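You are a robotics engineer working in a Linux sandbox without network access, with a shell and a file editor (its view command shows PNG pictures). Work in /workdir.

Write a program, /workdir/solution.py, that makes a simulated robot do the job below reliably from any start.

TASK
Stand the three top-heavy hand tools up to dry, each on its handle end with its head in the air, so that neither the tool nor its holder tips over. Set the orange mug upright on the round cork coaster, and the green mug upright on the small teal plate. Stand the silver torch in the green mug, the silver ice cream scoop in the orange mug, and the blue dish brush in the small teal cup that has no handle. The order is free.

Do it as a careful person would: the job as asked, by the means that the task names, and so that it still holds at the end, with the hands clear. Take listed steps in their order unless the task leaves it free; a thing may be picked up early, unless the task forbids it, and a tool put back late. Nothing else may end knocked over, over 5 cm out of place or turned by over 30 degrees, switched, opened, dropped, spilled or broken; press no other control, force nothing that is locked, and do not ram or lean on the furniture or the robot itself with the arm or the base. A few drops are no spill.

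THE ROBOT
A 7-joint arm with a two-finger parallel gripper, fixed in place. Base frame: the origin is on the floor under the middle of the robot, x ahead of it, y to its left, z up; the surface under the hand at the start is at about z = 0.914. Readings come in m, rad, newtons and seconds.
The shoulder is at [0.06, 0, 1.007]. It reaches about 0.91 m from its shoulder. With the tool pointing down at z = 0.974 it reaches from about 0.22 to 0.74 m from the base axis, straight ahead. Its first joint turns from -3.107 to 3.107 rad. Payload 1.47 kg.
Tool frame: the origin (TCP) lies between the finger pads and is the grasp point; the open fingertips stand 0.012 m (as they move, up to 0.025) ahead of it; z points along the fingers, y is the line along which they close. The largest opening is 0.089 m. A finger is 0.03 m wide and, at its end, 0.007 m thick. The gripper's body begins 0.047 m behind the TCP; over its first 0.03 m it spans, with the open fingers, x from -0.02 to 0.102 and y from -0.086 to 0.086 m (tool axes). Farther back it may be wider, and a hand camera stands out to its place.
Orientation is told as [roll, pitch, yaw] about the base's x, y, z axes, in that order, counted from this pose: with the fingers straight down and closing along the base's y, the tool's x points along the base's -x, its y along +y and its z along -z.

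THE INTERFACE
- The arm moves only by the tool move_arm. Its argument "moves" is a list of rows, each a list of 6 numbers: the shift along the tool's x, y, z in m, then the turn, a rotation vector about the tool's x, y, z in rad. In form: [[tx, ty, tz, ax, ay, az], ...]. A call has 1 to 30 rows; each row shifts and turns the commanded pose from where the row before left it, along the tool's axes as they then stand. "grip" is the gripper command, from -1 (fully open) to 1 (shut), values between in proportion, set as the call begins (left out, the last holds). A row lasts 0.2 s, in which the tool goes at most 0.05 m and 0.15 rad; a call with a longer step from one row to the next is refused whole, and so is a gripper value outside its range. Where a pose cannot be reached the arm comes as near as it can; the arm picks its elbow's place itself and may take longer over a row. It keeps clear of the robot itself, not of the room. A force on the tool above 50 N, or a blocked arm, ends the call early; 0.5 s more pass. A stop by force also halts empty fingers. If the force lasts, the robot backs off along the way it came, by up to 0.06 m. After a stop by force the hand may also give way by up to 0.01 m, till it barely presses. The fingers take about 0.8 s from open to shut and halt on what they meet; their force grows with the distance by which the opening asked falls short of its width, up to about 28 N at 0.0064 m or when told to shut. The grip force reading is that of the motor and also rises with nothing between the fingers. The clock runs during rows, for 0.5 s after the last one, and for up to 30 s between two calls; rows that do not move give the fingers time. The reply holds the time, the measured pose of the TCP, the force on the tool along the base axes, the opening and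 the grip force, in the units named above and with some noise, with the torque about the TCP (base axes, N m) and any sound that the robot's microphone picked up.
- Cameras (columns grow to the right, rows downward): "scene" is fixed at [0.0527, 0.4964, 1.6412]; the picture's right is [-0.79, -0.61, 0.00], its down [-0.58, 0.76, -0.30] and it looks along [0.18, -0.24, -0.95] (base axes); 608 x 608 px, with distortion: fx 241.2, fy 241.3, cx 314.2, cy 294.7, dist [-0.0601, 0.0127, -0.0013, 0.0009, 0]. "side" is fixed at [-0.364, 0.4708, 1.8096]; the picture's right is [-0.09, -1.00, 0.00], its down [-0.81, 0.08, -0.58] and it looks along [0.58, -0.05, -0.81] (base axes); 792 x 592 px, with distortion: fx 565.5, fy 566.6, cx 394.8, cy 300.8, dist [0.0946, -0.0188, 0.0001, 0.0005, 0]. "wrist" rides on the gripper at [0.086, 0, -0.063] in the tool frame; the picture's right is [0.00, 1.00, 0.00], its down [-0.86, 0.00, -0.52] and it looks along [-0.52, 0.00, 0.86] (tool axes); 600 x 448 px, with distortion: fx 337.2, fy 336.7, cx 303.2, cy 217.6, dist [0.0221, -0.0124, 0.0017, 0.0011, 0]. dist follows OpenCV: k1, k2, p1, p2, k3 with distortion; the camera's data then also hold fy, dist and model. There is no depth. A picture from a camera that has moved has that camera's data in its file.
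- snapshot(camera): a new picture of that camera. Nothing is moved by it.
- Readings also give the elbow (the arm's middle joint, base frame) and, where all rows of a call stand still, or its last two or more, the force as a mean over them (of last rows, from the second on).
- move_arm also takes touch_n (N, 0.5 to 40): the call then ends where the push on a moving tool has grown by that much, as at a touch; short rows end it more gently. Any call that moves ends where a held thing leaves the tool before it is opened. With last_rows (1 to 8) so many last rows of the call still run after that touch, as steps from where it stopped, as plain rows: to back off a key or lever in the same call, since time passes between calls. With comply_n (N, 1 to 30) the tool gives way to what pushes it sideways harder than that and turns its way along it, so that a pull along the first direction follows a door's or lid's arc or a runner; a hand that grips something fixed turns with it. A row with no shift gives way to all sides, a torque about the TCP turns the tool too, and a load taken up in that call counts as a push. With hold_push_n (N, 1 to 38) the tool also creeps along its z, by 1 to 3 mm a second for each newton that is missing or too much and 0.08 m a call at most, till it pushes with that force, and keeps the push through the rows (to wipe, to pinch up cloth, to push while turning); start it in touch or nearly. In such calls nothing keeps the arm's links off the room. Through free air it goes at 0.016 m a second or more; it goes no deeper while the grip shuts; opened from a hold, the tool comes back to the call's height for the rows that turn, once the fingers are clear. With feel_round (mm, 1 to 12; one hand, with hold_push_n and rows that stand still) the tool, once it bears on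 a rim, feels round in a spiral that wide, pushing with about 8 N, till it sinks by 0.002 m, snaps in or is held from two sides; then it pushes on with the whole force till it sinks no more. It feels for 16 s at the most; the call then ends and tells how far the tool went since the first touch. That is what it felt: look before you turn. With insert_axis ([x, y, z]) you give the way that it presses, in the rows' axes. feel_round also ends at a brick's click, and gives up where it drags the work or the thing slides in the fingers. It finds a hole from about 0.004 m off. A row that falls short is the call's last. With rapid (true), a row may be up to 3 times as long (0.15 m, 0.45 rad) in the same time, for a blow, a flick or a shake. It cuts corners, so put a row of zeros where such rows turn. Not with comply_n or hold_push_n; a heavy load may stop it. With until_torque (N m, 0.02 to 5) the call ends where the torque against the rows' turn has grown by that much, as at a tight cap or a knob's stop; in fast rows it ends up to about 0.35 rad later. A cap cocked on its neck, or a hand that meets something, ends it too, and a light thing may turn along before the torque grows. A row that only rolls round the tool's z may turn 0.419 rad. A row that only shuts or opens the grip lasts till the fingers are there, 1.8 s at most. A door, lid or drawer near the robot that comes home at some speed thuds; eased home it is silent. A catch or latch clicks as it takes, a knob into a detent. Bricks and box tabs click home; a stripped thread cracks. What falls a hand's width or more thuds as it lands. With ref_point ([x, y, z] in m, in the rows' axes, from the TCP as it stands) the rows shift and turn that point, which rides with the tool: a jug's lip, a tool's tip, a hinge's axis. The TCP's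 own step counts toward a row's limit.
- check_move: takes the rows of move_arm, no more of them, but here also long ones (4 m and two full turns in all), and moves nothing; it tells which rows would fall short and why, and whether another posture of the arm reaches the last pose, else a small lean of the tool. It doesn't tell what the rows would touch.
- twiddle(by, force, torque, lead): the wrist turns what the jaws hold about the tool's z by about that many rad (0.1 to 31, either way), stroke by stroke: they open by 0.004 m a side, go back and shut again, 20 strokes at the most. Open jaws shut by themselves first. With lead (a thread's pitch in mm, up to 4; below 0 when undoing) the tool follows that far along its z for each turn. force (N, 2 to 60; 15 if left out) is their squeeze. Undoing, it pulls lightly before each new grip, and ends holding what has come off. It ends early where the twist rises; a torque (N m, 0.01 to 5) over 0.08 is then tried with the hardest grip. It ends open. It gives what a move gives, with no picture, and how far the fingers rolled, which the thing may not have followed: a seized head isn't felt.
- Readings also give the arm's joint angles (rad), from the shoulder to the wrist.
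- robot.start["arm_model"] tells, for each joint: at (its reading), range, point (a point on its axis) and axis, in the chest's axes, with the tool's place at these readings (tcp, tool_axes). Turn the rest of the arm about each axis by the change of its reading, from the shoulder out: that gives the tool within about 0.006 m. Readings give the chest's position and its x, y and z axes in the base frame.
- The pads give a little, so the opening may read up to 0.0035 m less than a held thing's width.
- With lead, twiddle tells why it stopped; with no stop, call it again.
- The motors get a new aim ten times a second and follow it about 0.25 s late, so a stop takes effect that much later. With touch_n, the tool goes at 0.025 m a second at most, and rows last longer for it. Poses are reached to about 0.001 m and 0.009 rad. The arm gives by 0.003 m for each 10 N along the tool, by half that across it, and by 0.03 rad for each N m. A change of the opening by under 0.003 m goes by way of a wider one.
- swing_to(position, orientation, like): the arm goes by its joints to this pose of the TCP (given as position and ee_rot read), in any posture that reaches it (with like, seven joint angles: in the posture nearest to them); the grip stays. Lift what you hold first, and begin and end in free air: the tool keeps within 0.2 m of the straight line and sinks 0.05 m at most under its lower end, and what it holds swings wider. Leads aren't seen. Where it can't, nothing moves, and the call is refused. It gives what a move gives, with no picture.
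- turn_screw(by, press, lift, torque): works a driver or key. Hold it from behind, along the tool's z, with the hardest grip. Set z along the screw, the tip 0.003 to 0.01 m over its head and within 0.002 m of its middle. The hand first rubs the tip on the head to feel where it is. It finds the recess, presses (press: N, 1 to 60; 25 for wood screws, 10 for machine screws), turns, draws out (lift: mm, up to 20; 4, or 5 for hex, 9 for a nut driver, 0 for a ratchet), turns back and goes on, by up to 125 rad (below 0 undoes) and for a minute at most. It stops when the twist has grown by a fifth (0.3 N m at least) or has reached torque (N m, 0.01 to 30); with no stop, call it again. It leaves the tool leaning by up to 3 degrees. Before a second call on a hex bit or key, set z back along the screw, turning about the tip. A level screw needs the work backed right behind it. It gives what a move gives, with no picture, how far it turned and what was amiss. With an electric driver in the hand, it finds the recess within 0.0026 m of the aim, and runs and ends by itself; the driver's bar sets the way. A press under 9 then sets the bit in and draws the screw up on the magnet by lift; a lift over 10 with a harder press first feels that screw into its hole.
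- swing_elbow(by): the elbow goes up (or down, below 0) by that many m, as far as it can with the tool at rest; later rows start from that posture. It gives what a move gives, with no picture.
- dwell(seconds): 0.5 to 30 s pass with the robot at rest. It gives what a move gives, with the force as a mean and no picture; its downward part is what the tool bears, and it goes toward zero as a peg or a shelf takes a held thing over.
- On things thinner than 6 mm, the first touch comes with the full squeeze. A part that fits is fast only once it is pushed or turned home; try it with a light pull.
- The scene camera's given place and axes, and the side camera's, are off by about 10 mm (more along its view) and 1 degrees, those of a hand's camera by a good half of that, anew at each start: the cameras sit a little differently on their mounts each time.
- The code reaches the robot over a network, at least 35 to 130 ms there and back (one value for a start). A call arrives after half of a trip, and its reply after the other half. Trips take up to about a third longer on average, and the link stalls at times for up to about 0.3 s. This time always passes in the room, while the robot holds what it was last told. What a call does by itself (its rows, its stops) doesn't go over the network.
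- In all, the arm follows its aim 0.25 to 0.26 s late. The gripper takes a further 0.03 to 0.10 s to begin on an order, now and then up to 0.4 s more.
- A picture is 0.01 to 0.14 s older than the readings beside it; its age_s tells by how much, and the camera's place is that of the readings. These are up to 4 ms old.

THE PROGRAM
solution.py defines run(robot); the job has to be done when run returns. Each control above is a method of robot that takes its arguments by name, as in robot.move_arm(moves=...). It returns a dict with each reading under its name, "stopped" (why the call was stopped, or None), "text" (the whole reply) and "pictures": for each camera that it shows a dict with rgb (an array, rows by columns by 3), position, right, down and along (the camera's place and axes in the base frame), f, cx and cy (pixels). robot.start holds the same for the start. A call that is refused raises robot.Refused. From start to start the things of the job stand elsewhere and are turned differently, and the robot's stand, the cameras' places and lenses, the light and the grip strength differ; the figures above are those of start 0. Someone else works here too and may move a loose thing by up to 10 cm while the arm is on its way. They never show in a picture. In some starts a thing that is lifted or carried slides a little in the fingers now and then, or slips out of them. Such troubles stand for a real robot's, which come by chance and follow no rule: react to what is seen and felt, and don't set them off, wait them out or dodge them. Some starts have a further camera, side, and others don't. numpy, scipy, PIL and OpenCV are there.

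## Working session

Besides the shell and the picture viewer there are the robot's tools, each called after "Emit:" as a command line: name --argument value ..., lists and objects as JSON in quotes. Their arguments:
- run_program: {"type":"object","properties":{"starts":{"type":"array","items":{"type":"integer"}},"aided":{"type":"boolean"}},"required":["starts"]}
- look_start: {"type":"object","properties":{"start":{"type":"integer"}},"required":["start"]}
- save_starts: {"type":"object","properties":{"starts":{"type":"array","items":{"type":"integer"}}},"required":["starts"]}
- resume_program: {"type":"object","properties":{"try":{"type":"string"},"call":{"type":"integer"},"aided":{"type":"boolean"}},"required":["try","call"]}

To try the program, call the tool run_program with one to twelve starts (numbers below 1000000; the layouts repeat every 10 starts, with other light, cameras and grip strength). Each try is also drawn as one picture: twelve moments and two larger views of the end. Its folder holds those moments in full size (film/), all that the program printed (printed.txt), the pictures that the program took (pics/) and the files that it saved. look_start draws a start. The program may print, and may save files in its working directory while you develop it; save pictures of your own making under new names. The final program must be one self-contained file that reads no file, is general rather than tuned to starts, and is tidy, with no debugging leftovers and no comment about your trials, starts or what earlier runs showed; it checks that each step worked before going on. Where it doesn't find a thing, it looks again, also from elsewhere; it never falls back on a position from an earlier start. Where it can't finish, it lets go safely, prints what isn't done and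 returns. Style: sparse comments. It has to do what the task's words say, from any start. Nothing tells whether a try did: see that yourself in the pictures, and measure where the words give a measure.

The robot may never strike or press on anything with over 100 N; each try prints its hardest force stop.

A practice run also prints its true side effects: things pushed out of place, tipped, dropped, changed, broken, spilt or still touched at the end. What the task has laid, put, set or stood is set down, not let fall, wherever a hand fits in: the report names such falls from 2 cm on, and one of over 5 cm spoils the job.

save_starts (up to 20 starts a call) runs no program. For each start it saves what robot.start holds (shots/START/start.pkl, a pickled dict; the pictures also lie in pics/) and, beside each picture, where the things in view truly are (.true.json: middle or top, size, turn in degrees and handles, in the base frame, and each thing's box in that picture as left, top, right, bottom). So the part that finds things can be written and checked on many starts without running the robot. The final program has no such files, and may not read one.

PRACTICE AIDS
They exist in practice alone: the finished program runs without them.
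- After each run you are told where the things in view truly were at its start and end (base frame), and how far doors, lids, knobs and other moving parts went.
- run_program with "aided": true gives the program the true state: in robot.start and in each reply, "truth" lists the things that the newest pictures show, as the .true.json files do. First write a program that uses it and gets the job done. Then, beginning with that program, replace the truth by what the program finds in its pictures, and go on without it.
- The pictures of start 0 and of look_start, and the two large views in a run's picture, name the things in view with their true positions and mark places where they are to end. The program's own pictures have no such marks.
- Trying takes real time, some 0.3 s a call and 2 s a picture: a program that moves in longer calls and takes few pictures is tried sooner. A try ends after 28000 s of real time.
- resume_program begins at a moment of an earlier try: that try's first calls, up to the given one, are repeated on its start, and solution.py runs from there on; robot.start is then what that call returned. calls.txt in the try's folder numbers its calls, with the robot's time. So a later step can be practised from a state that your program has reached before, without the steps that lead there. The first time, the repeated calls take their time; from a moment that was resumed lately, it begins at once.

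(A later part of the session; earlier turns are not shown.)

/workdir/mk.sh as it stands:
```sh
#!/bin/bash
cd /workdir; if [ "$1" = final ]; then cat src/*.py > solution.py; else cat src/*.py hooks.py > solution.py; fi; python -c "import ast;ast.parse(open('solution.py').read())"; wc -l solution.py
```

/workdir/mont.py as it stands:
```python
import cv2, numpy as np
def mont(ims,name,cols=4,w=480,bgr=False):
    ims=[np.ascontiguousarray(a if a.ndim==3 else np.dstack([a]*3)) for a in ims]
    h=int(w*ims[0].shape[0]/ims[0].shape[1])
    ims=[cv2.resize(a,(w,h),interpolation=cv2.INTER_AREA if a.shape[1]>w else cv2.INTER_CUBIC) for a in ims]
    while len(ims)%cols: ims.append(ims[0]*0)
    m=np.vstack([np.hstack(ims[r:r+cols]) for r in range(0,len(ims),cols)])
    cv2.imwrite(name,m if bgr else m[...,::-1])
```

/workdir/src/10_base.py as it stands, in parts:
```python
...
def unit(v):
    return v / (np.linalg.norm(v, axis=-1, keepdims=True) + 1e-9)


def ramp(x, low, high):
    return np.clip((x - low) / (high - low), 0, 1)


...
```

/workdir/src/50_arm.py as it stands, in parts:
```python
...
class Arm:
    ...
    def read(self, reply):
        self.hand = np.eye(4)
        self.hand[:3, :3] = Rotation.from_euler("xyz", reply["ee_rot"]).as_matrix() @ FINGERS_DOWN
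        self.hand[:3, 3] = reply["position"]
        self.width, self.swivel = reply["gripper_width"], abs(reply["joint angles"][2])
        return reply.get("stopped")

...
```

```bash
cd /workdir; cat src/40_plan.py src/50_arm.py
```

```text
# ---------------------------------------------------------------- planning

NEVER, DETOUR = 1000.0, 40.0
TURNS = (0, 0.3, -0.3, 0.6, -0.6, 0.9, -0.9, 1.2, -1.2)
STATIONS = {TORCH: (0.143,), SCOOP: (0.122, 0.112), BRUSH: (0.137, 0.1)}
LEAN = 0.4


@functools.lru_cache(None)
def hand_spheres(width):
    half, tip = width / 2, fingertip(width)
    finger = np.vstack([beads((x, half + 0.0035, tip - 0.004, 0.004), (x, half + 0.0035, tip - 0.018, 0.004),
                              (x, half + 0.007, tip - 0.024, 0.007), (x, half + 0.007, tip - 0.04, 0.007), step=0.012)
                        for x in (-0.011, 0, 0.011)]
                       + [beads((0, half + 0.012, tip - 0.052, 0.017), (0, half + 0.024, tip - 0.075, 0.02),
                                (0, 0.018, -0.105, 0.039), step=0.03)])
    camera = beads((0.086, 0, -0.066, 0.023), (0.075, 0, -0.095, 0.014), (0.04, 0, -0.135, 0.014), step=0.03)
    flange = beads((0, 0, -0.14, 0.046), (0, 0, -0.26, 0.05), step=0.04)
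    return np.vstack([finger, finger * [1, -1, 1, 1], camera, flange])


def elbow_and_wrist(poses):
    """Where these joints are for each pose of the hand, with the elbow high."""
    z = poses[:, :3, 2]
    behind = poses[:, :3, 3] - 0.247 * z
    wrist = behind - 0.076 * unit(np.cross(z, np.cross(UP, behind - SHOULDER)))
    reach = np.clip(np.linalg.norm(wrist - SHOULDER, axis=1, keepdims=True), 0.1, 0.648)
    out = unit(wrist - SHOULDER)
    along = (reach ** 2 + 0.298 ** 2 - 0.351 ** 2) / (2 * reach)
    aside = np.sqrt(np.maximum(0.298 ** 2 - along ** 2, 0))
    return SHOULDER + along * out + aside * unit(UP - out * out[:, 2:]), wrist


def cylindrical(T):
    """Azimuth, radius and height of the hand, its turn away from the azimuth, and its tilt."""
    p = T[:3, 3]
    return np.array([azimuth(p), radius(p), p[2], wrap(heading_of(T) - azimuth(p)), tilt_of(T)])


def strain(poses):
    """Cost of coming near the limits of the arm."""
    wrist = elbow_and_wrist(poses)[1]
    reach, out = np.linalg.norm(wrist - SHOULDER, axis=1), radius(wrist.T)
    turn, tilt = np.abs([cylindrical(T)[3:] for T in poses]).max(0)
    if reach.max() > 0.642 or reach.min() < 0.2 or out.min() < 0.07 or turn > 3.03 or tilt > 1.65:
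        return NEVER
    return 3 * (ramp(reach.max(), 0.61, 0.642) + ramp(reach.min(), 0.28, 0.2) + ramp(out.min(), 0.14, 0.07))


def sway(poses):
    """Cost of the singular posture in which a loaded arm sways: upper arm upright, hand in line with the forearm."""
    elbow, wrist = elbow_and_wrist(poses)
    slant = ((elbow - SHOULDER) * (wrist - SHOULDER))[:, :2].sum(1) / radius(wrist.T) / 0.293 - 0.18
    bend = np.arcsin(0.999 * poses[:, 2, 2]) - np.arcsin(unit(wrist - elbow)[:, 2])
    return 12 * ramp(np.hypot(slant, bend), 0.3, 0.1)


def placed(poses, spheres):
    return spheres[:, :3] @ poses[:, :3, :3].transpose(0, 2, 1) + poses[:, None, :3, 3]


def with_forearm(poses, spheres):
    """Centres and radii of the spheres at each pose of the hand, and of five more that cover wrist and forearm."""
    elbow, wrist = elbow_and_wrist(poses)
    aside = 0.04 * unit(np.cross(UP, wrist - SHOULDER))
    forearm = np.stack([wrist + aside, wrist - aside] + [wrist + k * (elbow - wrist) for k in (0.2, 0.4, 0.6)], 1)
    return np.concatenate([placed(poses, spheres), forearm], 1), np.r_[spheres[:, 3], np.full(5, 0.052)]


class Obstacles:
    """Everything on the counter as spheres; the clutter's extent is only a guess, so it costs but never forbids."""

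    def __init__(self, scene, *leaving_out, extra=NOTHING):
        filler = np.zeros((4, 4))
        firm = np.vstack([spheres_of(without(scene.poses, *leaving_out)), extra, filler])
        soft = np.vstack([scene.clutter, filler])
        self.firm, self.soft = ((cKDTree(s[:, :3]), np.r_[s[:, 3], 0]) for s in (firm, soft))
        self.footprints, self.room = cKDTree(firm[:, :2]), scene.room

    @staticmethod
    def gaps(kind, centres, radii):
        tree, sizes = kind
        distance, index = tree.query(centres, 3, distance_upper_bound=0.12)
        return np.minimum((distance - sizes[index]).min(-1), 0.2) - radii

    def risk(self, poses, spheres, arm=True):
        """Cost of bringing spheres near to things when their frame, the hand's if arm, goes through poses."""
        poses = np.array(poses)
        centres, radii = with_forearm(poses, spheres) if arm else (placed(poses, spheres), spheres[:, 3])
        gaps = self.gaps(self.firm, centres, radii)
        if arm:
            gaps = np.minimum(gaps, np.where(radii > 0.025, centres[..., 2] - radii - TOP, 1))
        cost = 6 * ramp(gaps, np.clip(1.5 * radii, 0.012, 0.04), 0).max() ** 2 + NEVER * (gaps.min() < 0.001)
        return cost + 3 * ramp(self.gaps(self.soft, centres, radii).min(), 0.04, -0.02) + (strain(poses) if arm else 0)

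    def lifts(self, poses, spheres, margins):
        """By how much each pose of the hand must rise to keep its margin."""
        centres, radii = with_forearm(poses, spheres)
        lifts = np.maximum(TOP + 0.02 - (centres[..., 2] - radii).min(1), 0)
        tight = np.arange(len(poses))
        for _ in range(14):
            gaps = self.gaps(self.firm, centres[tight] + lifts[tight, None, None] * UP, radii).min(1)
            tight = tight[gaps < margins[tight]]
            lifts[tight] += 0.018
        return lifts

    def harm(self, poses, cargo):
        """Cost of carrying at each pose: a fall from high up, on other things or off the counter would be bad."""
        if not len(cargo):
            return np.zeros(len(poses))
        centres = placed(poses, cargo)
        height = np.maximum((centres[..., 2] - cargo[:, 3]).min(1) - TOP, 0)
        aside = self.footprints.query(centres[:, ::3, :2])[0].min(1)
        return (sway(poses) + 15 * height + 2 * ramp(aside, 0.04 + 0.3 * height, 0.01)
                + 12 * ramp(self.room(centres.mean(1)), 0.09 + 0.5 * height, 0) ** 2)


def between(a, b, count):
    return [shifted(a, k * (b - a)[:3, 3]) for k in np.linspace(0, 1, count)]


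@dataclass
class Grasp:
    hand: np.ndarray
    width: float           # between the pads when held
    opening: float
    hover: float           # height over the grasp from which the thing is seen last
    cost: float


def mug_grasps(T):
    """Mugs are pinched by the rim at one side."""
    for side, turn, (tilt, cost) in itertools.product((1, -1), TURNS, ((0.7, 0), (0.4, 1), (0.95, 1))):
        heading = azimuth(T[:3, 3]) + turn
        p = T[:3, 3] + 0.087 * UP + side * 0.036 * toward(heading + np.pi / 2) - 0.003 * toward(heading)
        yield Grasp(hand_pose(p, heading, tilt), 0.012, 0.036, 0.07, cost + 2 * abs(turn))


def tool_grasps(name, T):
    """Tools are taken by the head or just under it; other holds only serve to move them to a free place."""
    own = SHAPES[name].spheres
    stations = [(x, 1.5 * i) for i, x in enumerate(STATIONS[name])] + [(x, DETOUR - 50 * x) for x in (0.08, 0.05, 0.02)]
    ways = ((0, 0.07, 0), (0, -0.15, 0.5), (0.13, 0.07, 2), (-0.13, 0.07, 2), (0, 0.25, 2),
            (0, 0.6, DETOUR), (np.pi, -0.1, DETOUR), (np.pi, 0.25, DETOUR), (np.pi, 0.6, DETOUR))
    for (x, price), (turn, tilt, cost), spare, depth in itertools.product(stations, ways, (0.022, 0.016, 0.01),
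                                                                          (0.008, 0.016)):
        section = own[np.abs(own[:, 0] - x) < 0.011]
        p, width = carry(T, np.r_[x, section[:, 1:3].mean(0)]), 2 * section[:, 3].max()
        p[2] = max(p[2] + depth, TOP + 0.03) + 0.007 * abs(tilt)
        cost = min(cost + price, DETOUR + 0.1 * (cost + price)) + 100 * (0.022 - spare) + 400 * (depth - 0.008)
        yield Grasp(hand_pose(p, yaw_of(T) + turn, tilt), width, width + spare, 0.11, cost)


def squared_up(name, T, hand):
    """The thing's pose in the hand once the pads have centred it."""
    if name in MUGS:
        grip = np.linalg.inv(hand) @ T
        grip[1, 3] = np.sign(grip[1, 3]) * 0.034
        return grip
    turn = wrap(2 * (heading_of(hand) - yaw_of(T))) / 2
    grip = np.linalg.inv(hand) @ nudge(frame(hand[:3, 3]), np.r_[0, 0, 0, 0, 0, turn]) @ T
    centres = carry(grip, SHAPES[name].spheres[:, :3])
    grip[1, 3] -= centres[np.linalg.norm(centres, axis=1).argmin(), 1]
    return grip


@dataclass
class Landing:
    """Poses of the thing: over its place, touching down and at rest."""
    over: np.ndarray
    down: np.ndarray
    rest: np.ndarray
    cost: float


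def posed(grip, axis, p, heading, elevation):
    """The held thing with its origin at p and its axis raised to elevation, the hand facing along heading."""
    x, _, z = grip[:3, :3] @ axis
    T = hand_pose(np.zeros(3), heading, elevation - np.arctan2(-z, x)) @ grip
    T[:3, 3] = p
    return T


def landing(name, grip, base, turn):
    holder = SHAPES[GOAL[name]]
    p = base[:3, 3] + holder.floor * UP
    heading = azimuth(p) + turn
    if name in MUGS:
        down = posed(grip, UP, p, heading, np.pi / 2)
        return Landing(shifted(down, 0.035 * UP), down, down, 2 * abs(turn))
    own = SHAPES[name].spheres
    shaft = unit(own[np.abs(own[:, 0] - 0.085).argmin(), :3])
    foot = p - 0.36 * holder.radius * toward(heading) + 0.003 * UP
    down, rest = (posed(grip, shaft, foot, heading, np.pi / 2 - lean) for lean in (LEAN - 0.14, LEAN))
    return Landing(shifted(down, (holder.height + 0.02) * down[:3, :3] @ shaft), down, rest, 4 * abs(turn))


def way_out(name, hand, T):
    """Where the open hand goes to leave a thing at T: off a leaning tool's side, else straight up."""
    return shifted(hand, 0.07 * (frame(T[:3, 3], yaw_of(T), rise_of(T))[:3, 2] if stands(name, T) else UP))


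def cheapest_landing(options, name, grip, opening, everything, others):
    best = None
    for option in sorted(options, key=lambda option: option.cost):
        if best and option.cost >= best.cost:
            break
        over, down, rest = (T @ np.linalg.inv(grip) for T in (option.over, option.down, option.rest))
        hands = np.array([over, down] + between(rest, way_out(name, rest, option.rest), 3))
        option.cost += (everything.risk(hands, hand_spheres(opening)) + sway(hands[:3]).max()
                        + others.risk([option.over, option.down, option.rest], SHAPES[name].spheres, False))
        if not best or option.cost < best.cost:
            best = option
    return best


def best_landing(name, grip, opening, scene):
    options = [landing(name, grip, scene.poses[GOAL[name]], turn) for turn in TURNS]
    return cheapest_landing(options, name, grip, opening, Obstacles(scene, name), Obstacles(scene, name, GOAL[name]))


def best_parking(name, grip, opening, scene, near):
    """A free place on the counter near by, with a tool's head pointing away from the robot."""
    obstacles = Obstacles(scene, name)
    spots = plane_grid(near, 0.36, 0.03, TOP).reshape(-1, 3)
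    free = np.minimum(scene.room(spots), obstacles.footprints.query(spots[:, :2])[0])
    costs = 20 * ramp(free, 0.15, 0.02) ** 2 + 10 * (np.linalg.norm((spots - near)[:, :2], axis=1) + ramp(radius(spots.T), 0.55, 0.9))
    options = []
    for k, turn in itertools.product(costs.argsort()[:20], (0, 0.8, -0.8, 1.6, -1.6, 2.4, -2.4)):
        p, heading = spots[k], azimuth(spots[k]) + turn
        if name in TOOLS:
            T = posed(grip, toward(0), p, heading, 0 if grip[0, 0] > 0 else np.pi)
            T = resting(name, p, yaw_of(T), roll_of(T))
            cost = abs(wrap(yaw_of(T) - azimuth(p)))
        else:
            T, cost = posed(grip, UP, p, heading, np.pi / 2), 3 * abs(turn)
        options.append(Landing(shifted(T, 0.035 * UP), T, T, costs[k] + cost))
    return cheapest_landing(options, name, grip, opening, obstacles, obstacles)


def best_grasp(name, scene, shunned=()):
    """The grasp that is safest to take and to set down from, with the landing that goes with it."""
    T = scene.poses[name]
    obstacles = Obstacles(scene, name, extra=carry_spheres(T, HANDLE) if name in MUGS else NOTHING)
    best = None
    for option in sorted(mug_grasps(T) if name in MUGS else tool_grasps(name, T), key=lambda option: option.cost):
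        if best and option.cost >= best[0].cost:
            break
        direct = option.cost < DETOUR - 5
        way = between(option.hand, shifted(option.hand, option.hover * UP), 6)
        option.cost += obstacles.risk(way, hand_spheres(option.opening))
        option.cost += 4 * sum(np.less(distance(option.hand, hand), (0.008, 0.08)).all() for hand in shunned)
        end = None
        if direct and option.cost < (best[0].cost if best else NEVER):
            end = best_landing(name, squared_up(name, T, option.hand), option.opening, scene)
            option.cost += min(end.cost, DETOUR)
        if not best or option.cost < best[0].cost:
            best = option, end
    return best


def best_order(todo, scene):
    """The order of the steps in which they hinder each other least, mugs first where it is all the same."""
    rests = {}

    @functools.lru_cache(None)
    def finish(left):
        options, then = [], copy.copy(scene)
        for name in left:
            if GOAL[name] not in left:
                then.poses = {**scene.poses, **{n: rests[n] for n in todo if n not in left}}
                grasp, end = best_grasp(name, then)
                rests[name] = (end or landing(name, np.eye(4), then.poses[GOAL[name]], 0)).rest
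                cost, order = finish(tuple(n for n in left if n != name))
                early = name in TOOLS and any(n in MUGS for n in left)
                options.append((cost + grasp.cost + early, [name] + order))
        return min(options, default=(0, []))

    return finish(tuple(todo))[1]


def track(a, b, bends):
    """Cylindrical poses from a to b, bent aside by two amounts; the hand turns while it is least tilted."""
    d, r = b - a, (a[1] + b[1]) / 2
    along = np.array([d[0] * r, d[1]])
    length = max(np.linalg.norm(along) + 1.5 * np.abs(bends).max(), abs(d[2]), *np.abs([d[0] + d[3], d[4]]) / 2)
    s = np.linspace(0, 1, int(length / 0.028) + 3)
    early, late = ramp(s, 0, 0.65), ramp(s, 0.35, 1)
    turn, tilt = (early, late) if d[4] > 0.5 else (late, early) if d[4] < -0.5 else (s, s)
    points = a + d * np.c_[s, s, s, turn, tilt]
    points[:, :2] += np.outer(np.interp(s, np.linspace(0, 1, 4), [0, *bends, 0]), unit(along[::-1] * [1, -1]) / [r, 1])
    return points


def best_route(start, goal, spheres, cargo, obstacles):
    """A way round the shoulder that keeps clear of everything; what is carried stays low over free counter."""
    a, b = cylindrical(start), cylindrical(goal)
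    best = 2 * NEVER, None
    for bends in sorted(itertools.product((0, 0.05, -0.05, 0.1, -0.1, 0.17, -0.17), repeat=2), key=np.linalg.norm):
        points = track(a, b, bends)
        points[:, 2] = min(a[2], b[2]) if len(cargo) else np.maximum(points[:, 2], TOP + 0.13)
        ground = np.r_[0, np.cumsum(np.linalg.norm(np.diff(points * [a[1], 1, 0, 0.1, 0.1], axis=0), axis=1))]
        if 6 * ground[-1] >= best[0]:
            continue
        poses = np.array([hand_pose(polar(*c[:3]), c[0] + c[3], c[4]) for c in points])
        margins = np.minimum(0.01 + 0.3 * np.minimum(ground, ground[-1] - ground), 0.028 if len(cargo) else 0.045)
        heights = points[:, 2] + obstacles.lifts(poses, spheres, margins)
        heights[[0, -1]] = np.maximum(heights[[0, -1]], (a[2], b[2]))
        poses[:, 2, 3] = (heights - 1.2 * np.abs(ground - ground[:, None])).max(1)
        way = np.array([start, *poses, goal])
        steps = np.maximum(np.linalg.norm(np.diff(way[:, :3, 3], axis=0), axis=1), np.diff(ground, prepend=0, append=0))
        cost = 6 * steps @ (1 + obstacles.harm(way[1:], cargo)) + obstacles.risk(way[2:], spheres)
        if cost < best[0]:
            best = cost, list(way[1:])
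    return best


# ---------------------------------------------------------------- the arm

class Trouble(Exception):
    """A step did not go as planned."""


class Arm:
    def __init__(self, robot):
        self.robot = robot
        self.read(robot.start)

    def read(self, reply):
        self.hand = np.eye(4)
        self.hand[:3, :3] = Rotation.from_euler("xyz", reply["ee_rot"]).as_matrix() @ FINGERS_DOWN
        self.hand[:3, 3] = reply["position"]
        self.width, self.swivel = reply["gripper_width"], abs(reply["joint angles"][2])
        return reply.get("stopped")

    def glide(self, poses, pace=0.04, **options):
        """Pass through the poses; returns why the arm was stopped, if it was."""
        rows, here = [], self.hand
        for pose in poses:
            if pose is not poses[-1] and np.allclose(pose, here, atol=0.002):
                continue
            step = np.linalg.inv(here) @ pose
            shift, turn = step[:3, 3], Rotation.from_matrix(step[:3, :3]).as_rotvec()
            n = int(max(np.linalg.norm(shift) / pace, np.linalg.norm(turn) / (3.3 * pace))) + 1
            rows += [np.r_[Rotation.from_rotvec(-turn * i / n).apply(shift / n), turn / n].tolist() for i in range(n)]
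            here = pose
        rows.append([0.0] * 6)
        for i in range(0, len(rows), 30):
            if stop := self.read(self.robot.move_arm(moves=rows[i:i + 30], **options)):
                return stop
        return None

    def feel(self, poses, force):
        """Move slowly till a touch; returns whether there was one."""
        return bool(self.glide(poses, touch_n=force))

    def open_to(self, width):
        self.read(self.robot.move_arm(moves=[[0.0] * 6], grip=float(np.clip(1 - 2 * width / WIDEST, -1, 1))))

    def raise_elbow(self):
        if 0.45 < self.swivel < 1.4:
            self.read(self.robot.swing_elbow(by=0.15))

    def unfold(self, angle):
        """Take up a posture with the elbow high and the camera on the far side of the hand."""
        self.read(self.robot.swing_to(position=polar(angle, 0.34, 1.23).tolist(),
                                      orientation=[0, 0.6, float(wrap(angle - np.pi))],
                                      like=[float(angle), -0.5, 0, 2, 0, 1.2, 0]))
```

```bash
cd /workdir; cat src/60_job.py
```

```text
# ---------------------------------------------------------------- the job

ATTEMPTS = 7


def overview(p):
    """A hand pose from which the camera has p a little above the middle of its picture."""
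    tilt = np.clip(0.54 + 1.3 * (radius(p) - 0.5), 0.15, 1.0)
    hand = hand_pose(np.zeros(3), azimuth(p), tilt)
    return shifted(hand, np.r_[p[:2], (TOP + p[2]) / 2 + 0.03] - carry(hand, np.array([-0.08, 0, 0.26])))


class Job:
    def __init__(self, robot):
        self.robot, self.arm, self.scene = robot, Arm(robot), Scene()
        self.mount, self.facing, self.view = np.zeros(6), None, None
        self.held = self.grip = self.grasp = None
        self.attempts, self.shunned = dict.fromkeys(SHAPES, 0), []

    # ---- seeing

    def look(self):
        """Take a picture, and see in it how a held tool now sits in the fingers."""
        hand = self.arm.hand
        self.view = View(self.robot.snapshot(camera="wrist")["pictures"]["wrist"], hand, self.arm.width)
        self.view.remount(self.mount)
        if self.held in TOOLS and self.grasp.cost < DETOUR:
            sighting = in_hand(self.view, self.held, hand @ self.grip)
            if sighting.match > 0.45:
                self.grip = np.linalg.inv(hand) @ sighting.pose
        if self.held:
            self.view = self.view.behind(solids({self.held: hand @ self.grip}), 12)
        return self.view

    def visit(self, *stops):
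        views = []
        for angle, r, turn, tilt in stops:
            self.travel(hand_pose(polar(angle, r, 1.23), angle + turn, tilt))
            views.append(self.look())
        return views

    def tour(self, skew=0.0, done=()):
        """Pictures of the whole counter, but for the directions in done."""
        near = [a for a in self.facing + skew + np.array([-0.85, -0.3, 0.3, 0.85]) if all(abs(a - b) > 0.2 for b in done)]
        return self.visit(*[(a, 0.36, 0.3 * (-1) ** i, 0.45) for i, a in enumerate(near)],
                          *[(self.facing + skew + a, 0.53, 0, 0.8) for a in (0.8, 0.25, -0.35)])

    def survey(self):
        """Learn how the camera sits on its mount, where the counter is and what stands on it."""
        start = np.clip(azimuth(self.arm.hand[:3, 3]), -1.0, 1.0)
        self.arm.unfold(start)
        self.arm.open_to(0)
        views = self.visit((start - 0.3, 0.36, 0.5, 0.45), (start + 0.3, 0.36, -0.5, 0.45))
        self.mount = calibrate(views)
        self.facing = counter_edge(views)[0]
        views += self.tour(done=(start - 0.3, start + 0.3))
        self.mount = calibrate(views)
        for name in VESSELS + (COASTER, PLATE) + TOOLS:
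            self.scene.spot(views, name, LIKELY)
        edge = counter_edge(views)
        self.facing = edge[0]
        self.scene.clutter = standing_clutter(views, self.scene.poses, edge)
        self.scene.ground = free_ground(views, self.scene.poses, edge)

    def shown(self, name, hand):
        """The share of a thing that a picture like the last would show from this pose of the hand."""
        shape = SHAPES[name]
        marks = shape.spheres[:, :3] if name in TOOLS else disc(shape.radius + 0.01, shape.height)
        return self.view.shows(carry(self.view.hand @ np.linalg.inv(hand) @ self.scene.poses[name], marks)[None]).mean()

    def viewpoints(self, name, base):
        """Poses near base from which the thing can be seen, best first."""
        angle, r, z, turn, tilt = cylindrical(base)
        obstacles, options = Obstacles(self.scene, self.held), []
        for back, aside, up in itertools.product((0, 0.06, 0.12, 0.18), (0, 0.06, -0.06, 0.12, -0.12), (0, 0.04, 0.09)):
            hand = hand_pose(polar(angle + aside / r, r - back, z + up), angle + aside / r + turn, tilt)
            options.append((12 * (1 - self.shown(name, hand)) + 4 * (back + abs(aside)) + 10 * up
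                            + obstacles.risk([hand], self.spheres()) + obstacles.harm(hand[None], self.cargo())[0], hand))
        return [hand for cost, hand in sorted(options, key=lambda option: option[0]) if cost < NEVER]

    def seek(self, name, base):
        """Look for a thing about where it was, from several places if need be."""
        tried = []
        for hand in self.viewpoints(name, base):
            if len(tried) < 4 and all(distance(hand, other)[0] > 0.11 for other in tried):
                tried.append(hand)
                self.travel(hand)
                if self.scene.take_in(self.look(), name, self.held):
                    return True
        return False

    def find(self, name):
        """Find a thing with the hand empty: where it was, else anywhere on the counter."""
        if name in self.scene.poses and self.seek(name, overview(middle_of(name, self.scene.poses[name]))):
            return
        self.scene.lost.add(name)
        self.arm.open_to(0)
        if not self.scene.spot(self.tour(0.25 * np.sin(2 * self.attempts[name] + 1)), name, LIKELY):
            raise Trouble(f"the {name} is not to be seen")

    # ---- moving

    def cargo(self):
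        return carry_spheres(self.grip, SHAPES[self.held].spheres) if self.held else NOTHING

    def spheres(self):
        return np.vstack([hand_spheres(round(self.arm.width, 3)), self.cargo()])

    def holding(self):
        return 0.3 * self.grasp.width < self.arm.width < self.grasp.width + 0.009

    def check_hold(self):
        if self.held and not self.holding():
            raise Trouble(f"the {self.held} slipped out")

    def move(self, poses, pace):
        stop = self.arm.glide(poses, pace)
        self.check_hold()
        off, turned = distance(self.arm.hand, poses[-1])
        if stop or off > 0.015 or turned > 0.08:
            raise Trouble(stop or "the arm fell short of its pose")

    def travel(self, goal):
        self.arm.raise_elbow()
        cost, poses = best_route(self.arm.hand, goal, self.spheres(), self.cargo(), Obstacles(self.scene, self.held))
        if cost >= NEVER:
            raise Trouble("there is no free way")
        self.move(poses, 0.03 if self.held else 0.045)

    # ---- handling

    def approach(self, name):
        """Come to hover over the thing; returns the grasp as seen from there."""
        poses = self.scene.poses
        for _ in range(4):
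            grasp, _ = best_grasp(name, self.scene, self.shunned)
            if grasp.cost >= NEVER:
                raise Trouble(f"there is no room to take the {name}")
            before = dict(poses)
            self.arm.open_to(grasp.opening)
            self.travel(shifted(grasp.hand, grasp.hover * UP))
            if not self.scene.take_in(self.look(), name):
                if self.shown(name, self.arm.hand) < 0.6:
                    return grasp
                self.find(name)
            elif all(apart(middle_of(n, T), middle_of(n, poses[n])) < 0.012 for n, T in before.items()):
                if name in MUGS:
                    poses[name][:3, :3] = before[name][:3, :3]
                if distance(before[name], poses[name])[1] < 0.1:
                    return replace(grasp, hand=poses[name] @ np.linalg.inv(before[name]) @ grasp.hand)
        raise Trouble(f"the {name} is not where it seemed")

    def pick(self, name):
        self.grasp = grasp = self.approach(name)
        self.shunned.append(grasp.hand)
        self.move([shifted(grasp.hand, z * UP) for z in (grasp.hover - 0.01, 0.055)], 0.03)
        self.arm.feel([grasp.hand], 4)
        if distance(self.arm.hand, grasp.hand)[0] > 0.007:
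            raise Trouble(f"the fingers met something on their way to the {name}")
        self.arm.open_to(0)
        if not self.holding():
            self.arm.open_to(grasp.opening)
            raise Trouble(f"the fingers missed the {name}")
        self.shunned.pop()
        self.held, self.grip = name, squared_up(name, self.scene.poses[name], self.arm.hand)
        self.move([shifted(self.arm.hand, 0.035 * UP)], 0.015)
        self.look()

    def hand_for(self, T):
        return T @ np.linalg.inv(self.grip)

    def landing(self):
        if self.held in TOOLS and GOAL[self.held] in MUGS and not self.scene.done(GOAL[self.held]):
            raise Trouble(f"the {GOAL[self.held]} is off its place")
        end = best_landing(self.held, self.grip, self.grasp.opening, self.scene)
        if end.cost >= NEVER or self.grasp.cost > DETOUR - 5:
            raise Trouble(f"the {self.held} needs another hold")
        return end

    def deliver(self, name):
        for _ in range(3):
            if not self.seek(GOAL[name], self.hand_for(self.landing().over)):
                self.scene.lost.add(GOAL[name])
                raise Trouble(f"the {GOAL[name]} is not to be seen")
            self.travel(self.hand_for(self.landing().over))
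            if name in TOOLS:
                self.look()
            if self.set_down(self.landing(), 0.018):
                return
        raise Trouble(f"the {name} does not go down to its place")

    def park(self):
        near = middle_of(self.held, self.arm.hand @ self.grip)
        end = best_parking(self.held, self.grip, self.grasp.opening, self.scene, near)
        self.travel(self.hand_for(end.over))
        if not self.set_down(end, 0.04):
            raise Trouble(f"the {self.held} does not reach the counter")

    def set_down(self, end, highest):
        """Lower the held thing till it bears, and let go if that is at the right height."""
        over, down = self.hand_for(end.over), self.hand_for(end.down)
        self.move([over], 0.02)
        touched = self.arm.feel([down, shifted(down, -0.012 * UP)], 2.5)
        high = self.arm.hand[2, 3] - down[2, 3]
        self.check_hold()
        if not touched or not -0.011 < high < highest:
            self.move([over], 0.02)
            return False
        if distance(end.down, end.rest)[1] > 0.01:
            self.arm.feel([self.hand_for(shifted(end.rest, high * UP))], 2.5)
        self.let_go(end.rest)
        return True

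    def let_go(self, T):
        name, self.held = self.held, None
        self.scene.poses[name] = T
        self.scene.lost.add(name)
        self.arm.open_to(self.grasp.opening)
        self.move([way_out(name, self.arm.hand, T)], 0.02)
        self.look()

    def recover(self):
        """End with the hand empty and clear of the counter."""
        for last in (False, False, True):
            try:
                if self.held and not self.holding():
                    T = self.arm.hand @ self.grip
                    self.scene.poses[self.held] = resting(self.held, middle_of(self.held, T), yaw_of(T))
                    self.scene.lost.add(self.held)
                    self.held = None
                elif self.held and not last:
                    self.park()
                elif self.held:
                    self.arm.feel([shifted(self.arm.hand, (TOP - self.arm.hand[2, 3]) * UP)], 3)
                    self.let_go(self.arm.hand @ self.grip)
                if self.arm.hand[2, 3] < TOP + 0.15:
                    self.move([shifted(self.arm.hand, (TOP + 0.16 - self.arm.hand[2, 3]) * UP)], 0.02)
                self.look()
                return
            except (Trouble, self.robot.Refused) as trouble:
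                print(f"While making the hand free: {trouble}")

    # ---- the whole

    def transfer(self, name):
        if self.arm.swivel > 1.0:
            self.travel(hand_pose(polar(self.facing, 0.34, 1.23), self.facing, 0.6))
            self.arm.unfold(self.facing)
        self.find(name)
        if not self.scene.done(name):
            self.pick(name)
            self.deliver(name)
            self.find(name)

    def next_step(self, checked):
        """What to do next and with which thing; None once all is in place and seen so, or past helping."""
        scene, hopeful = self.scene, [name for name in SHAPES if self.attempts[name] < ATTEMPTS]
        for name in hopeful:
            if name in scene.lost:
                return self.find, name
        todo = [name for name in GOAL if name in hopeful and not scene.done(name) and GOAL[name] not in scene.lost]
        todo = [name for name in todo if GOAL[name] not in MUGS or GOAL[name] in todo or scene.done(GOAL[name])]
        if todo:
            return self.transfer, best_order(todo, scene)[0]
        return next(((self.find, name) for name in VESSELS + TOOLS if name in hopeful and name not in checked), None)

    def work(self):
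        self.survey()
        checked = set()
        while step := self.next_step(checked):
            act, name = step
            checked = checked | {name} if act == self.find else set()
            self.attempts[name] += act == self.transfer
            try:
                act(name)
            except (Trouble, self.robot.Refused) as trouble:
                print(f"Trying again: {trouble}")
                self.attempts[name] += 3 * (act == self.find)
                self.recover()
        for name in GOAL:
            if not self.scene.done(name):
                print(f"Not done: the {name} is not at its place, the {GOAL[name]}.")


def run(robot):
    Job(robot).work()
```

```bash
cd /workdir; cat t15.py; cat t16.py | head -40; cat kin.py; cat ana.py; cat dev.py
```

```text
# offline planner dry run
from ana import *
SC={**pickle.load(open('SC0.pkl','rb')),**pickle.load(open('SC1.pkl','rb'))}
def scene(st):
    sc=Scene(); vars(sc).update(copy.deepcopy(SC[st][0])); return sc
COL=dict(orange=(255,128,0),green=(0,160,0),teal=(0,160,160),cork=(160,120,60),metal=(120,120,120),brush=(80,170,255))
def px(p): return (int((1-(p[1]-SHOULDER[1]))*300),int((1-(p[0]-SHOULDER[0]))*300))
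def drawscene(sc):
    g=cv2.resize(np.where(sc.ground>0,255,200).astype(np.uint8).T[::-1,::-1],(600,600)); im=np.dstack([g]*3).copy()
    for c in sc.clutter: cv2.circle(im,px(c),3,(150,150,150),-1)
    for n,T in sc.poses.items():
        for c in carry_spheres(T,SHAPES[n].spheres): cv2.circle(im,px(c),int(c[3]*300),COL[SHAPES[n].colour],-1)
    cv2.circle(im,px(SHOULDER),5,(255,0,0),-1); return im
if __name__=='__main__':
  ims=[]
  for st in range(1,11):
    sc=scene(st); im=drawscene(sc); t=time.time(); order=best_order(list(GOAL),sc); print(st,f'order {time.time()-t:.1f}s',end=' ')
    for n in order:
        t=time.time(); g,end=best_grasp(n,sc); c=cylindrical(g.hand); grip=squared_up(n,sc.poses[n],g.hand); H=end.over@np.linalg.inv(grip); t1=time.time()
        cargo=carry_spheres(grip,SHAPES[n].spheres)
        cost,way=best_route(shifted(g.hand,0.035*UP),H,np.vstack([hand_spheres(g.width),cargo]),cargo,Obstacles(sc,n))
        low=[carry_spheres(h,cargo) for h in way]
        print(f'\n    {n[:5]} {g.cost-end.cost:.1f}+{end.cost:.1f} d{c[3]:.1f} t{c[4]:.2f} o{g.opening*1000:.0f} T{cylindrical(H)[3]:.1f} route {cost:.1f} st {sway(np.array(way)).max():.1f} n{len(way)} t {t1-t:.1f} {time.time()-t1:.1f} h',' '.join(f'{100*((l[:,2]-l[:,3]).min()-TOP):.0f}' for l in low[::2]),end='')
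        cv2.polylines(im,[np.array([px(l[:,:3].mean(0)) for l in low])],False,tuple(int(0.7*x) for x in COL[SHAPES[n].colour]),1)
        sc.poses[n]=end.rest
    print(); ims.append(im[20:380,40:520] )
  mont(ims,'v/a.png',cols=4,w=480)
from ana import *
from PIL import Image
def draw(v,n,T,img,col):
    p,_,k=outline(v,SHAPES[n],T)
    for u in v.project(p): cv2.circle(img,tuple(np.int32(u)),1,col,-1)
out=[]
for d,i in (('009_start21',36),('009_start21',37),('009_start21',38),('009_start21',39),('007_start7',50),('007_start7',51),('007_start7',61),('006_start5',34)):
    L=loadrun('runs/'+d); v=L[i]['v']; t=raw(L[i],L[i]['poses'])[SCOOP]
    p=np.array(t['centre']); img=v.rgb.copy(); r=[]
    for roll in (0,np.pi):
        yaw=np.radians(t['yaw'])
        s=settle(v,SCOOP,resting(SCOOP,p-0.005*toward(yaw),yaw,roll)); r.append((round(float(s.merit),2),np.round(s.edges[:2],2)))
    print(d,i,t['tilt'],r)
    u=np.int32(v.project(p+0.07*toward(yaw))); img=np.pad(img,((100,100),(100,100),(0,0)))
    h=int(0.05*337/np.linalg.norm(p-v.p)); h=min(h,100)
    out.append(cv2.resize(img[u[1]+100-h:u[1]+100+h,u[0]+100-h:u[0]+100+h],(400,400),interpolation=cv2.INTER_CUBIC))
mont(out,'v/a.png',4,400)
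import pickle,numpy as np,glob,re
from scipy.spatial.transform import Rotation as R
M=pickle.load(open('shots/0/start.pkl','rb'))['arm_model']
J=[dict(axis=a,point=p,at=q) for a,p,q in zip(M['axis'],M['point'],M['at'])]
def fk(q):
    T=np.eye(4); ax=[];pt=[]
    for j,a in zip(J,q):
        w,p=np.array(j['axis'],float),np.array(j['point'],float)
        ax.append(T[:3,:3]@w); pt.append(T[:3,:3]@p+T[:3,3])
        A=np.eye(4); A[:3,:3]=R.from_rotvec(w*(a-j['at'])).as_matrix(); A[:3,3]=p-A[:3,:3]@p; T=T@A
    tcp=T[:3,:3]@M['tcp']+T[:3,3]; ax=np.array(ax); pt=np.array(pt)
    return tcp+[0,0,1.007],T[:3,:3]@np.array(M['tool_axes']).T,np.vstack([np.cross(ax,tcp-pt).T,ax.T]),pt,ax
def smin(q,L=1.0):
    Jm=fk(q)[2].copy(); Jm[3:]*=L; return np.linalg.svd(Jm)[1][-1]
if __name__=='__main__':
    np.set_printoptions(precision=3,suppress=True,linewidth=200)
    f=fk(np.zeros(7)); print(f[0],f[1],f[3],f[4],sep='\n')
    rows=[]
    for d in sorted(glob.glob('runs/0[01][05679]_*')):
        for l in pickle.load(open(d+'/log.pkl','rb')):
            s=l['last']; rows.append((d[5:],l['n'],np.hypot(*s['contact_force'][:2]),smin(s['joint angles']),np.array(s['joint angles']),l['held']))
    rows.sort(key=lambda r:r[3])
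    for r in rows[:45]: print(r[0],r[1],f'F {r[2]:.1f} s {r[3]:.4f}',r[4].round(2),(r[5] or '')[:5])
    print('high force'); 
    for r in rows[45:]:
        if r[2]>2.6: print(r[0],r[1],f'F {r[2]:.1f} s {r[3]:.4f}',r[4].round(2),(r[5] or '')[:5])
    print(np.percentile([r[3] for r in rows],[5,10,25,50]),len(rows))
from dev import *
from S import *
import re
np.set_printoptions(precision=3,suppress=True,linewidth=200)
def loadrun(d):
    L=pickle.load(open(d+'/log.pkl','rb'))
    for l in L:
        l['v']=View(l['pic'],handof(l['last']),l['last']['gripper_width']) if l['cam']=='wrist' else View(l['pic'])
        if l['cam']=='wrist': l['v'].remount(L[-1]['mount'])
    return L
def raw(l,poses):
    """truth entries by my names"""
    out={}
    for t in l['truth'] or []:
        if 'centre' not in t or 'size' not in t: continue
        if t['name']=='mug':
            c=[n for n in MUGS if n in poses]
            if not c: continue
            n=min(c,key=lambda n:apart(poses[n][:3,3],t['centre']))
        elif t['name'] in NM: n=NM[t['name']]
        else: continue
        out[n]=t
    return out
CEN={TORCH:(0.0835,0,0),SCOOP:(0.095,0,-0.003),BRUSH:(0.085,0,0.006),ORANGE:(0.0188,0,0.0475),GREEN:(0.0188,0,0.0475),CUP:(0,0,0.0375),PLATE:(0,0,0.012),COASTER:(0,0,0.0035)}
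def verdict(last):
    out=[]
    def axis(n):
        t=last[n]; return np.array(t['centre'])-(0.0188*toward(np.radians(t['yaw'])) if n in MUGS else 0)
    for n in GOAL:
        if n not in last or GOAL[n] not in last: out.append(f'{n[:5]} ??'); continue
        off=apart(axis(n),axis(GOAL[n]))*1000; t=last[n]
        ok=(off<15 and t['tilt']<3) if n in MUGS else (off<30 and 0.985<t['centre'][2]<1.02 and 45<t['tilt']<135)
        out.append(f"{n[:5]} {off:.0f}/{t['tilt']}"+('' if ok else ' BAD'))
    return ', '.join(out)
def report(d):
    L=pickle.load(open(d+'/log.pkl','rb')); print('==',d); last={}
    for i,l in enumerate(L):
        P=dict(l['poses']); H=handof(l['last'])
        if l['held']: P[l['held']]=H@(l['seen_grip'] if l.get('seen_grip') is not None else l['grip'])
        R=raw(l,P)
        for n,t in R.items():
            if n==l['held']:
                T=P[n]; e=H[:3,:3].T@(t['centre']-carry(T,np.array(CEN[n])))*1000
                tl=np.degrees(np.arccos(np.clip(T[2,2],-1,1)))
                if np.linalg.norm(e)>6 or abs(t['tilt']-tl)>4.5: print(f'  {i} {l["tag"][9:]} held {n[:6]} err(hand)',e.round(),'tilt',t['tilt'],round(tl),'w',l['last']['gripper_width'])
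                last.pop(n,None)
            else:
                if n in last and (np.linalg.norm(np.subtract(t['centre'],last[n]['centre']))>0.004 or abs(t['tilt']-last[n]['tilt'])>3):
                    print(f'  {i} {l["tag"]} MOVED {n[:6]}',np.subtract(t['centre'],last[n]['centre']),'yaw',t['yaw']-last[n]['yaw'],'tilt',t['tilt'],'since',last[n]['i'])
                last[n]=dict(t,i=i)
    txt=open(d+'/log.txt').read()
    for s in txt.splitlines():
        if s.startswith('TROUBLE') or '!!' in s or 'Traceback' in s or 'NOT SEEN' in s or 'DROP' in s: print('  ',s.strip()[-130:])
    print('   touch',re.findall(r'NOTE touch \S+ (.*)',txt),'min elbow',min(map(float,re.findall(r' el (\S+)',txt))),'pics',len(L),'clock',L[-1]['last']['clock'],re.findall(r'END cpu \d+',txt),'min in_hand',min(re.findall(r'in_hand (\S+)',txt),default=0))
    if L[0]['truth']: print('   end',verdict(last))
if __name__=='__main__':
    for a in sys.argv[1:]:
        for d in sorted(glob.glob(f'runs/{a}*')): report(d)
import glob, pickle, types, sys, time, numpy as np, cv2
from mont import mont
def build(extra=''):
    return ''.join(open(f).read() for f in sorted(glob.glob('/workdir/src/*.py')))
S=types.ModuleType('S'); sys.modules['S']=S; exec(compile(build(),'S','exec'),S.__dict__)
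def handof(last):
    T=np.eye(4); T[:3,:3]=S.Rotation.from_euler('xyz',last['ee_rot']).as_matrix()@S.FINGERS_DOWN; T[:3,3]=last['position']; return T
def load(d,e=None):
    L=pickle.load(open(d+'/log.pkl','rb'))
    for l in L:
        l['v']=S.View(l['pic'],handof(l['last']),l['last']['gripper_width']) if l['cam']=='wrist' else S.View(l['pic'])
        if l['cam']=='wrist' and e is not None: l['v'].remount(e)
    return L
NM={'cork coaster':S.COASTER,'side plate':S.PLATE,'torch':S.TORCH,'dish brush':S.BRUSH,'ice cream scoop':S.SCOOP,'brush cup':S.CUP}
def truth(T):
    out={}; m=0
    for t in T:
        if t['name']=='brush cup' and 'top' in t: out[S.CUP]=S.frame(np.r_[t['top'][:2],t['top'][2]-0.004]); continue
        if 'centre' not in t or 'size' not in t: continue
        c=np.array(t['centre']); y=np.radians(t['yaw']); h=S.toward(y)
        if t['name']=='mug':
            out[S.MUGS[m]]=S.frame(np.r_[(c-0.0188*h)[:2],t['foot_top_z'][0]],y); m+=1
        elif t['name'] in NM and t['name']!='brush cup':
            n=NM[t['name']]
            if n in S.TOOLS:
                z,r=S.SHAPES[n].rest; out[n]=S.frame(np.r_[(c-h*t['size'][0]/2)[:2],t['foot_top_z'][0]+z],y,r)
            else: out[n]=S.frame(np.r_[c[:2],t['foot_top_z'][0]])
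    return out
```

```bash
cd /workdir; python - <<'E'
s=open('src/40_plan.py').read()
s=s.replace("""    bend = np.arcsin(0.999 * poses[:, 2, 2]) - np.arcsin(unit(wrist - elbow)[:, 2])
    return 12 * ramp(np.hypot(slant, bend), 0.3, 0.1)""","""    bend = np.arcsin(0.999 * poses[:, 2, 2]) - np.arcsin(unit(wrist - elbow)[:, 2]) + 0.11
    return 12 * ramp(np.hypot(slant, bend), 0.24, 0.1)""")
open('src/40_plan.py','w').write(s)
E
python t15.py | grep -v "green\|orang" | cut -c1-90
```

```text
1 order 1.5s 
    dish  0.0+0.5 d1.5 t0.07 o51 T0.0 route 6.7 st 0.0 n39 t 0.0 0.8 h 4 4 4 4 4 4 4 3 2 2
    torch 0.0+2.2 d-2.1 t0.07 o67 T0.0 route 12.9 st 0.0 n45 t 0.2 1.5 h 3 3 5 5 5 5 5 5 5
    ice c 0.0+0.8 d-2.3 t0.07 o40 T0.0 route 11.9 st 12.0 n39 t 0.1 1.5 h 4 4 4 4 4 4 6 9 
2 order 3.1s 
    dish  0.0+0.8 d1.6 t0.07 o51 T0.0 route 13.6 st 12.0 n35 t 0.0 0.6 h 4 4 4 4 4 4 3 2 2
    ice c 0.5+1.8 d2.5 t-0.15 o40 T0.0 route 11.9 st 0.0 n53 t 0.5 2.7 h 5 7 9 11 13 13 14
    torch 0.0+2.2 d-2.0 t0.07 o67 T0.0 route 14.1 st 3.0 n49 t 0.2 1.9 h 3 3 3 3 3 3 5 5 5
3 order 1.9s 
    dish  0.0+0.1 d2.5 t0.07 o51 T0.0 route 10.7 st 10.3 n47 t 0.0 1.2 h 4 4 4 4 4 4 4 4 3
    torch 0.0+2.2 d-1.5 t0.07 o67 T-0.0 route 18.4 st 5.0 n42 t 0.2 1.9 h 3 3 3 3 3 3 3 3 
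    ice c 0.0+0.8 d-2.1 t0.07 o40 T0.0 route 9.5 st 2.7 n38 t 0.1 1.8 h 4 4 5 5 4 4 4 3 2 
4 order 2.2s 
    dish  0.0+0.0 d1.0 t0.07 o51 T0.0 route 14.5 st 12.0 n29 t 0.0 0.8 h 4 4 4 4 4 3 2 2 2
    ice c 0.0+0.8 d-2.2 t0.07 o40 T0.0 route 11.3 st 11.4 n38 t 0.1 1.4 h 4 4 4 4 4 4 6 8 
    torch 0.0+2.2 d1.2 t0.07 o67 T0.0 route 9.2 st 0.0 n26 t 0.2 0.7 h 3 3 3 3 3 2 2 2 2 6
5 order 2.7s 
    dish  0.7+0.0 d0.2 t0.07 o51 T-0.0 route 6.4 st 8.6 n26 t 0.0 0.5 h 4 4 4 4 6 7 7 7 8 
    torch 0.0+2.2 d-2.0 t0.07 o67 T0.0 route 13.0 st 0.0 n44 t 0.1 1.3 h 3 4 5 5 5 5 5 5 6
    ice c 0.0+0.8 d-2.2 t0.07 o40 T0.0 route 8.4 st 0.0 n37 t 0.1 1.3 h 4 4 4 4 4 4 4 2 2 
6 order 2.5s 
    dish  0.0+0.0 d-1.6 t0.07 o51 T0.0 route 6.4 st 0.6 n41 t 0.0 1.3 h 4 4 4 4 4 4 4 3 2 
    ice c 0.0+0.8 d-2.2 t0.07 o40 T0.0 route 10.3 st 12.0 n38 t 0.1 1.6 h 4 4 4 4 4 4 5 3 
    torch 0.0+2.2 d0.7 t0.07 o67 T0.0 route 8.6 st 0.5 n26 t 0.1 0.7 h 3 3 3 3 3 2 2 2 3 6
7 order 3.1s 
    torch 0.0+2.2 d-0.6 t0.07 o67 T0.0 route 10.0 st 6.1 n26 t 0.2 0.7 h 3 3 3 3 3 2 4 6 7
    dish  0.0+0.9 d0.3 t0.07 o51 T0.0 route 5.3 st 0.0 n26 t 0.1 0.5 h 4 4 4 4 4 5 5 6 7 8
    ice c 0.0+0.8 d-2.5 t0.07 o40 T0.0 route 10.2 st 8.6 n40 t 0.0 1.0 h 4 4 4 4 4 4 4 3 2
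8 order 3.9s 
    dish  0.5+1.9 d-0.3 t-0.15 o51 T0.0 route 5.7 st 0.0 n26 t 0.2 0.5 h 4 4 4 4 4 2 2 2 3
    torch 0.1+2.2 d-1.5 t0.07 o67 T0.0 route 13.2 st 11.9 n40 t 0.1 1.0 h 3 3 3 3 3 3 3 3 
    ice c 0.0+2.1 d-0.8 t0.07 o40 T-0.3 route 7.2 st 5.5 n26 t 0.2 0.7 h 4 4 4 4 4 2 4 6 8
9 order 1.2s 
    dish  0.0+0.0 d-2.7 t0.07 o51 T0.0 route 9.5 st 8.1 n48 t 0.0 0.7 h 4 4 4 4 4 4 4 4 4 
    torch 0.0+2.2 d-2.0 t0.07 o67 T-0.0 route 13.8 st 1.2 n48 t 0.1 1.5 h 3 5 5 5 7 5 5 3 
    ice c 0.0+0.8 d-2.2 t0.07 o40 T0.0 route 11.5 st 12.0 n33 t 0.1 1.1 h 4 4 4 4 4 4 3 2 
10 order 3.4s 
    dish  0.0+2.2 d-2.7 t0.07 o51 T0.0 route 13.7 st 9.8 n50 t 0.2 0.9 h 4 4 4 4 4 4 4 4 4
    torch 0.0+2.2 d-2.0 t0.07 o67 T0.0 route 10.5 st 0.0 n47 t 0.2 1.5 h 3 3 3 3 3 3 3 5 5
    ice c 0.0+0.8 d2.3 t0.07 o40 T0.0 route 8.0 st 5.0 n50 t 0.0 0.9 h 4 4 4 4 4 4 4 4 4 3
```

```bash
cd /workdir; ./mk.sh
```

```text
1593 solution.py
```

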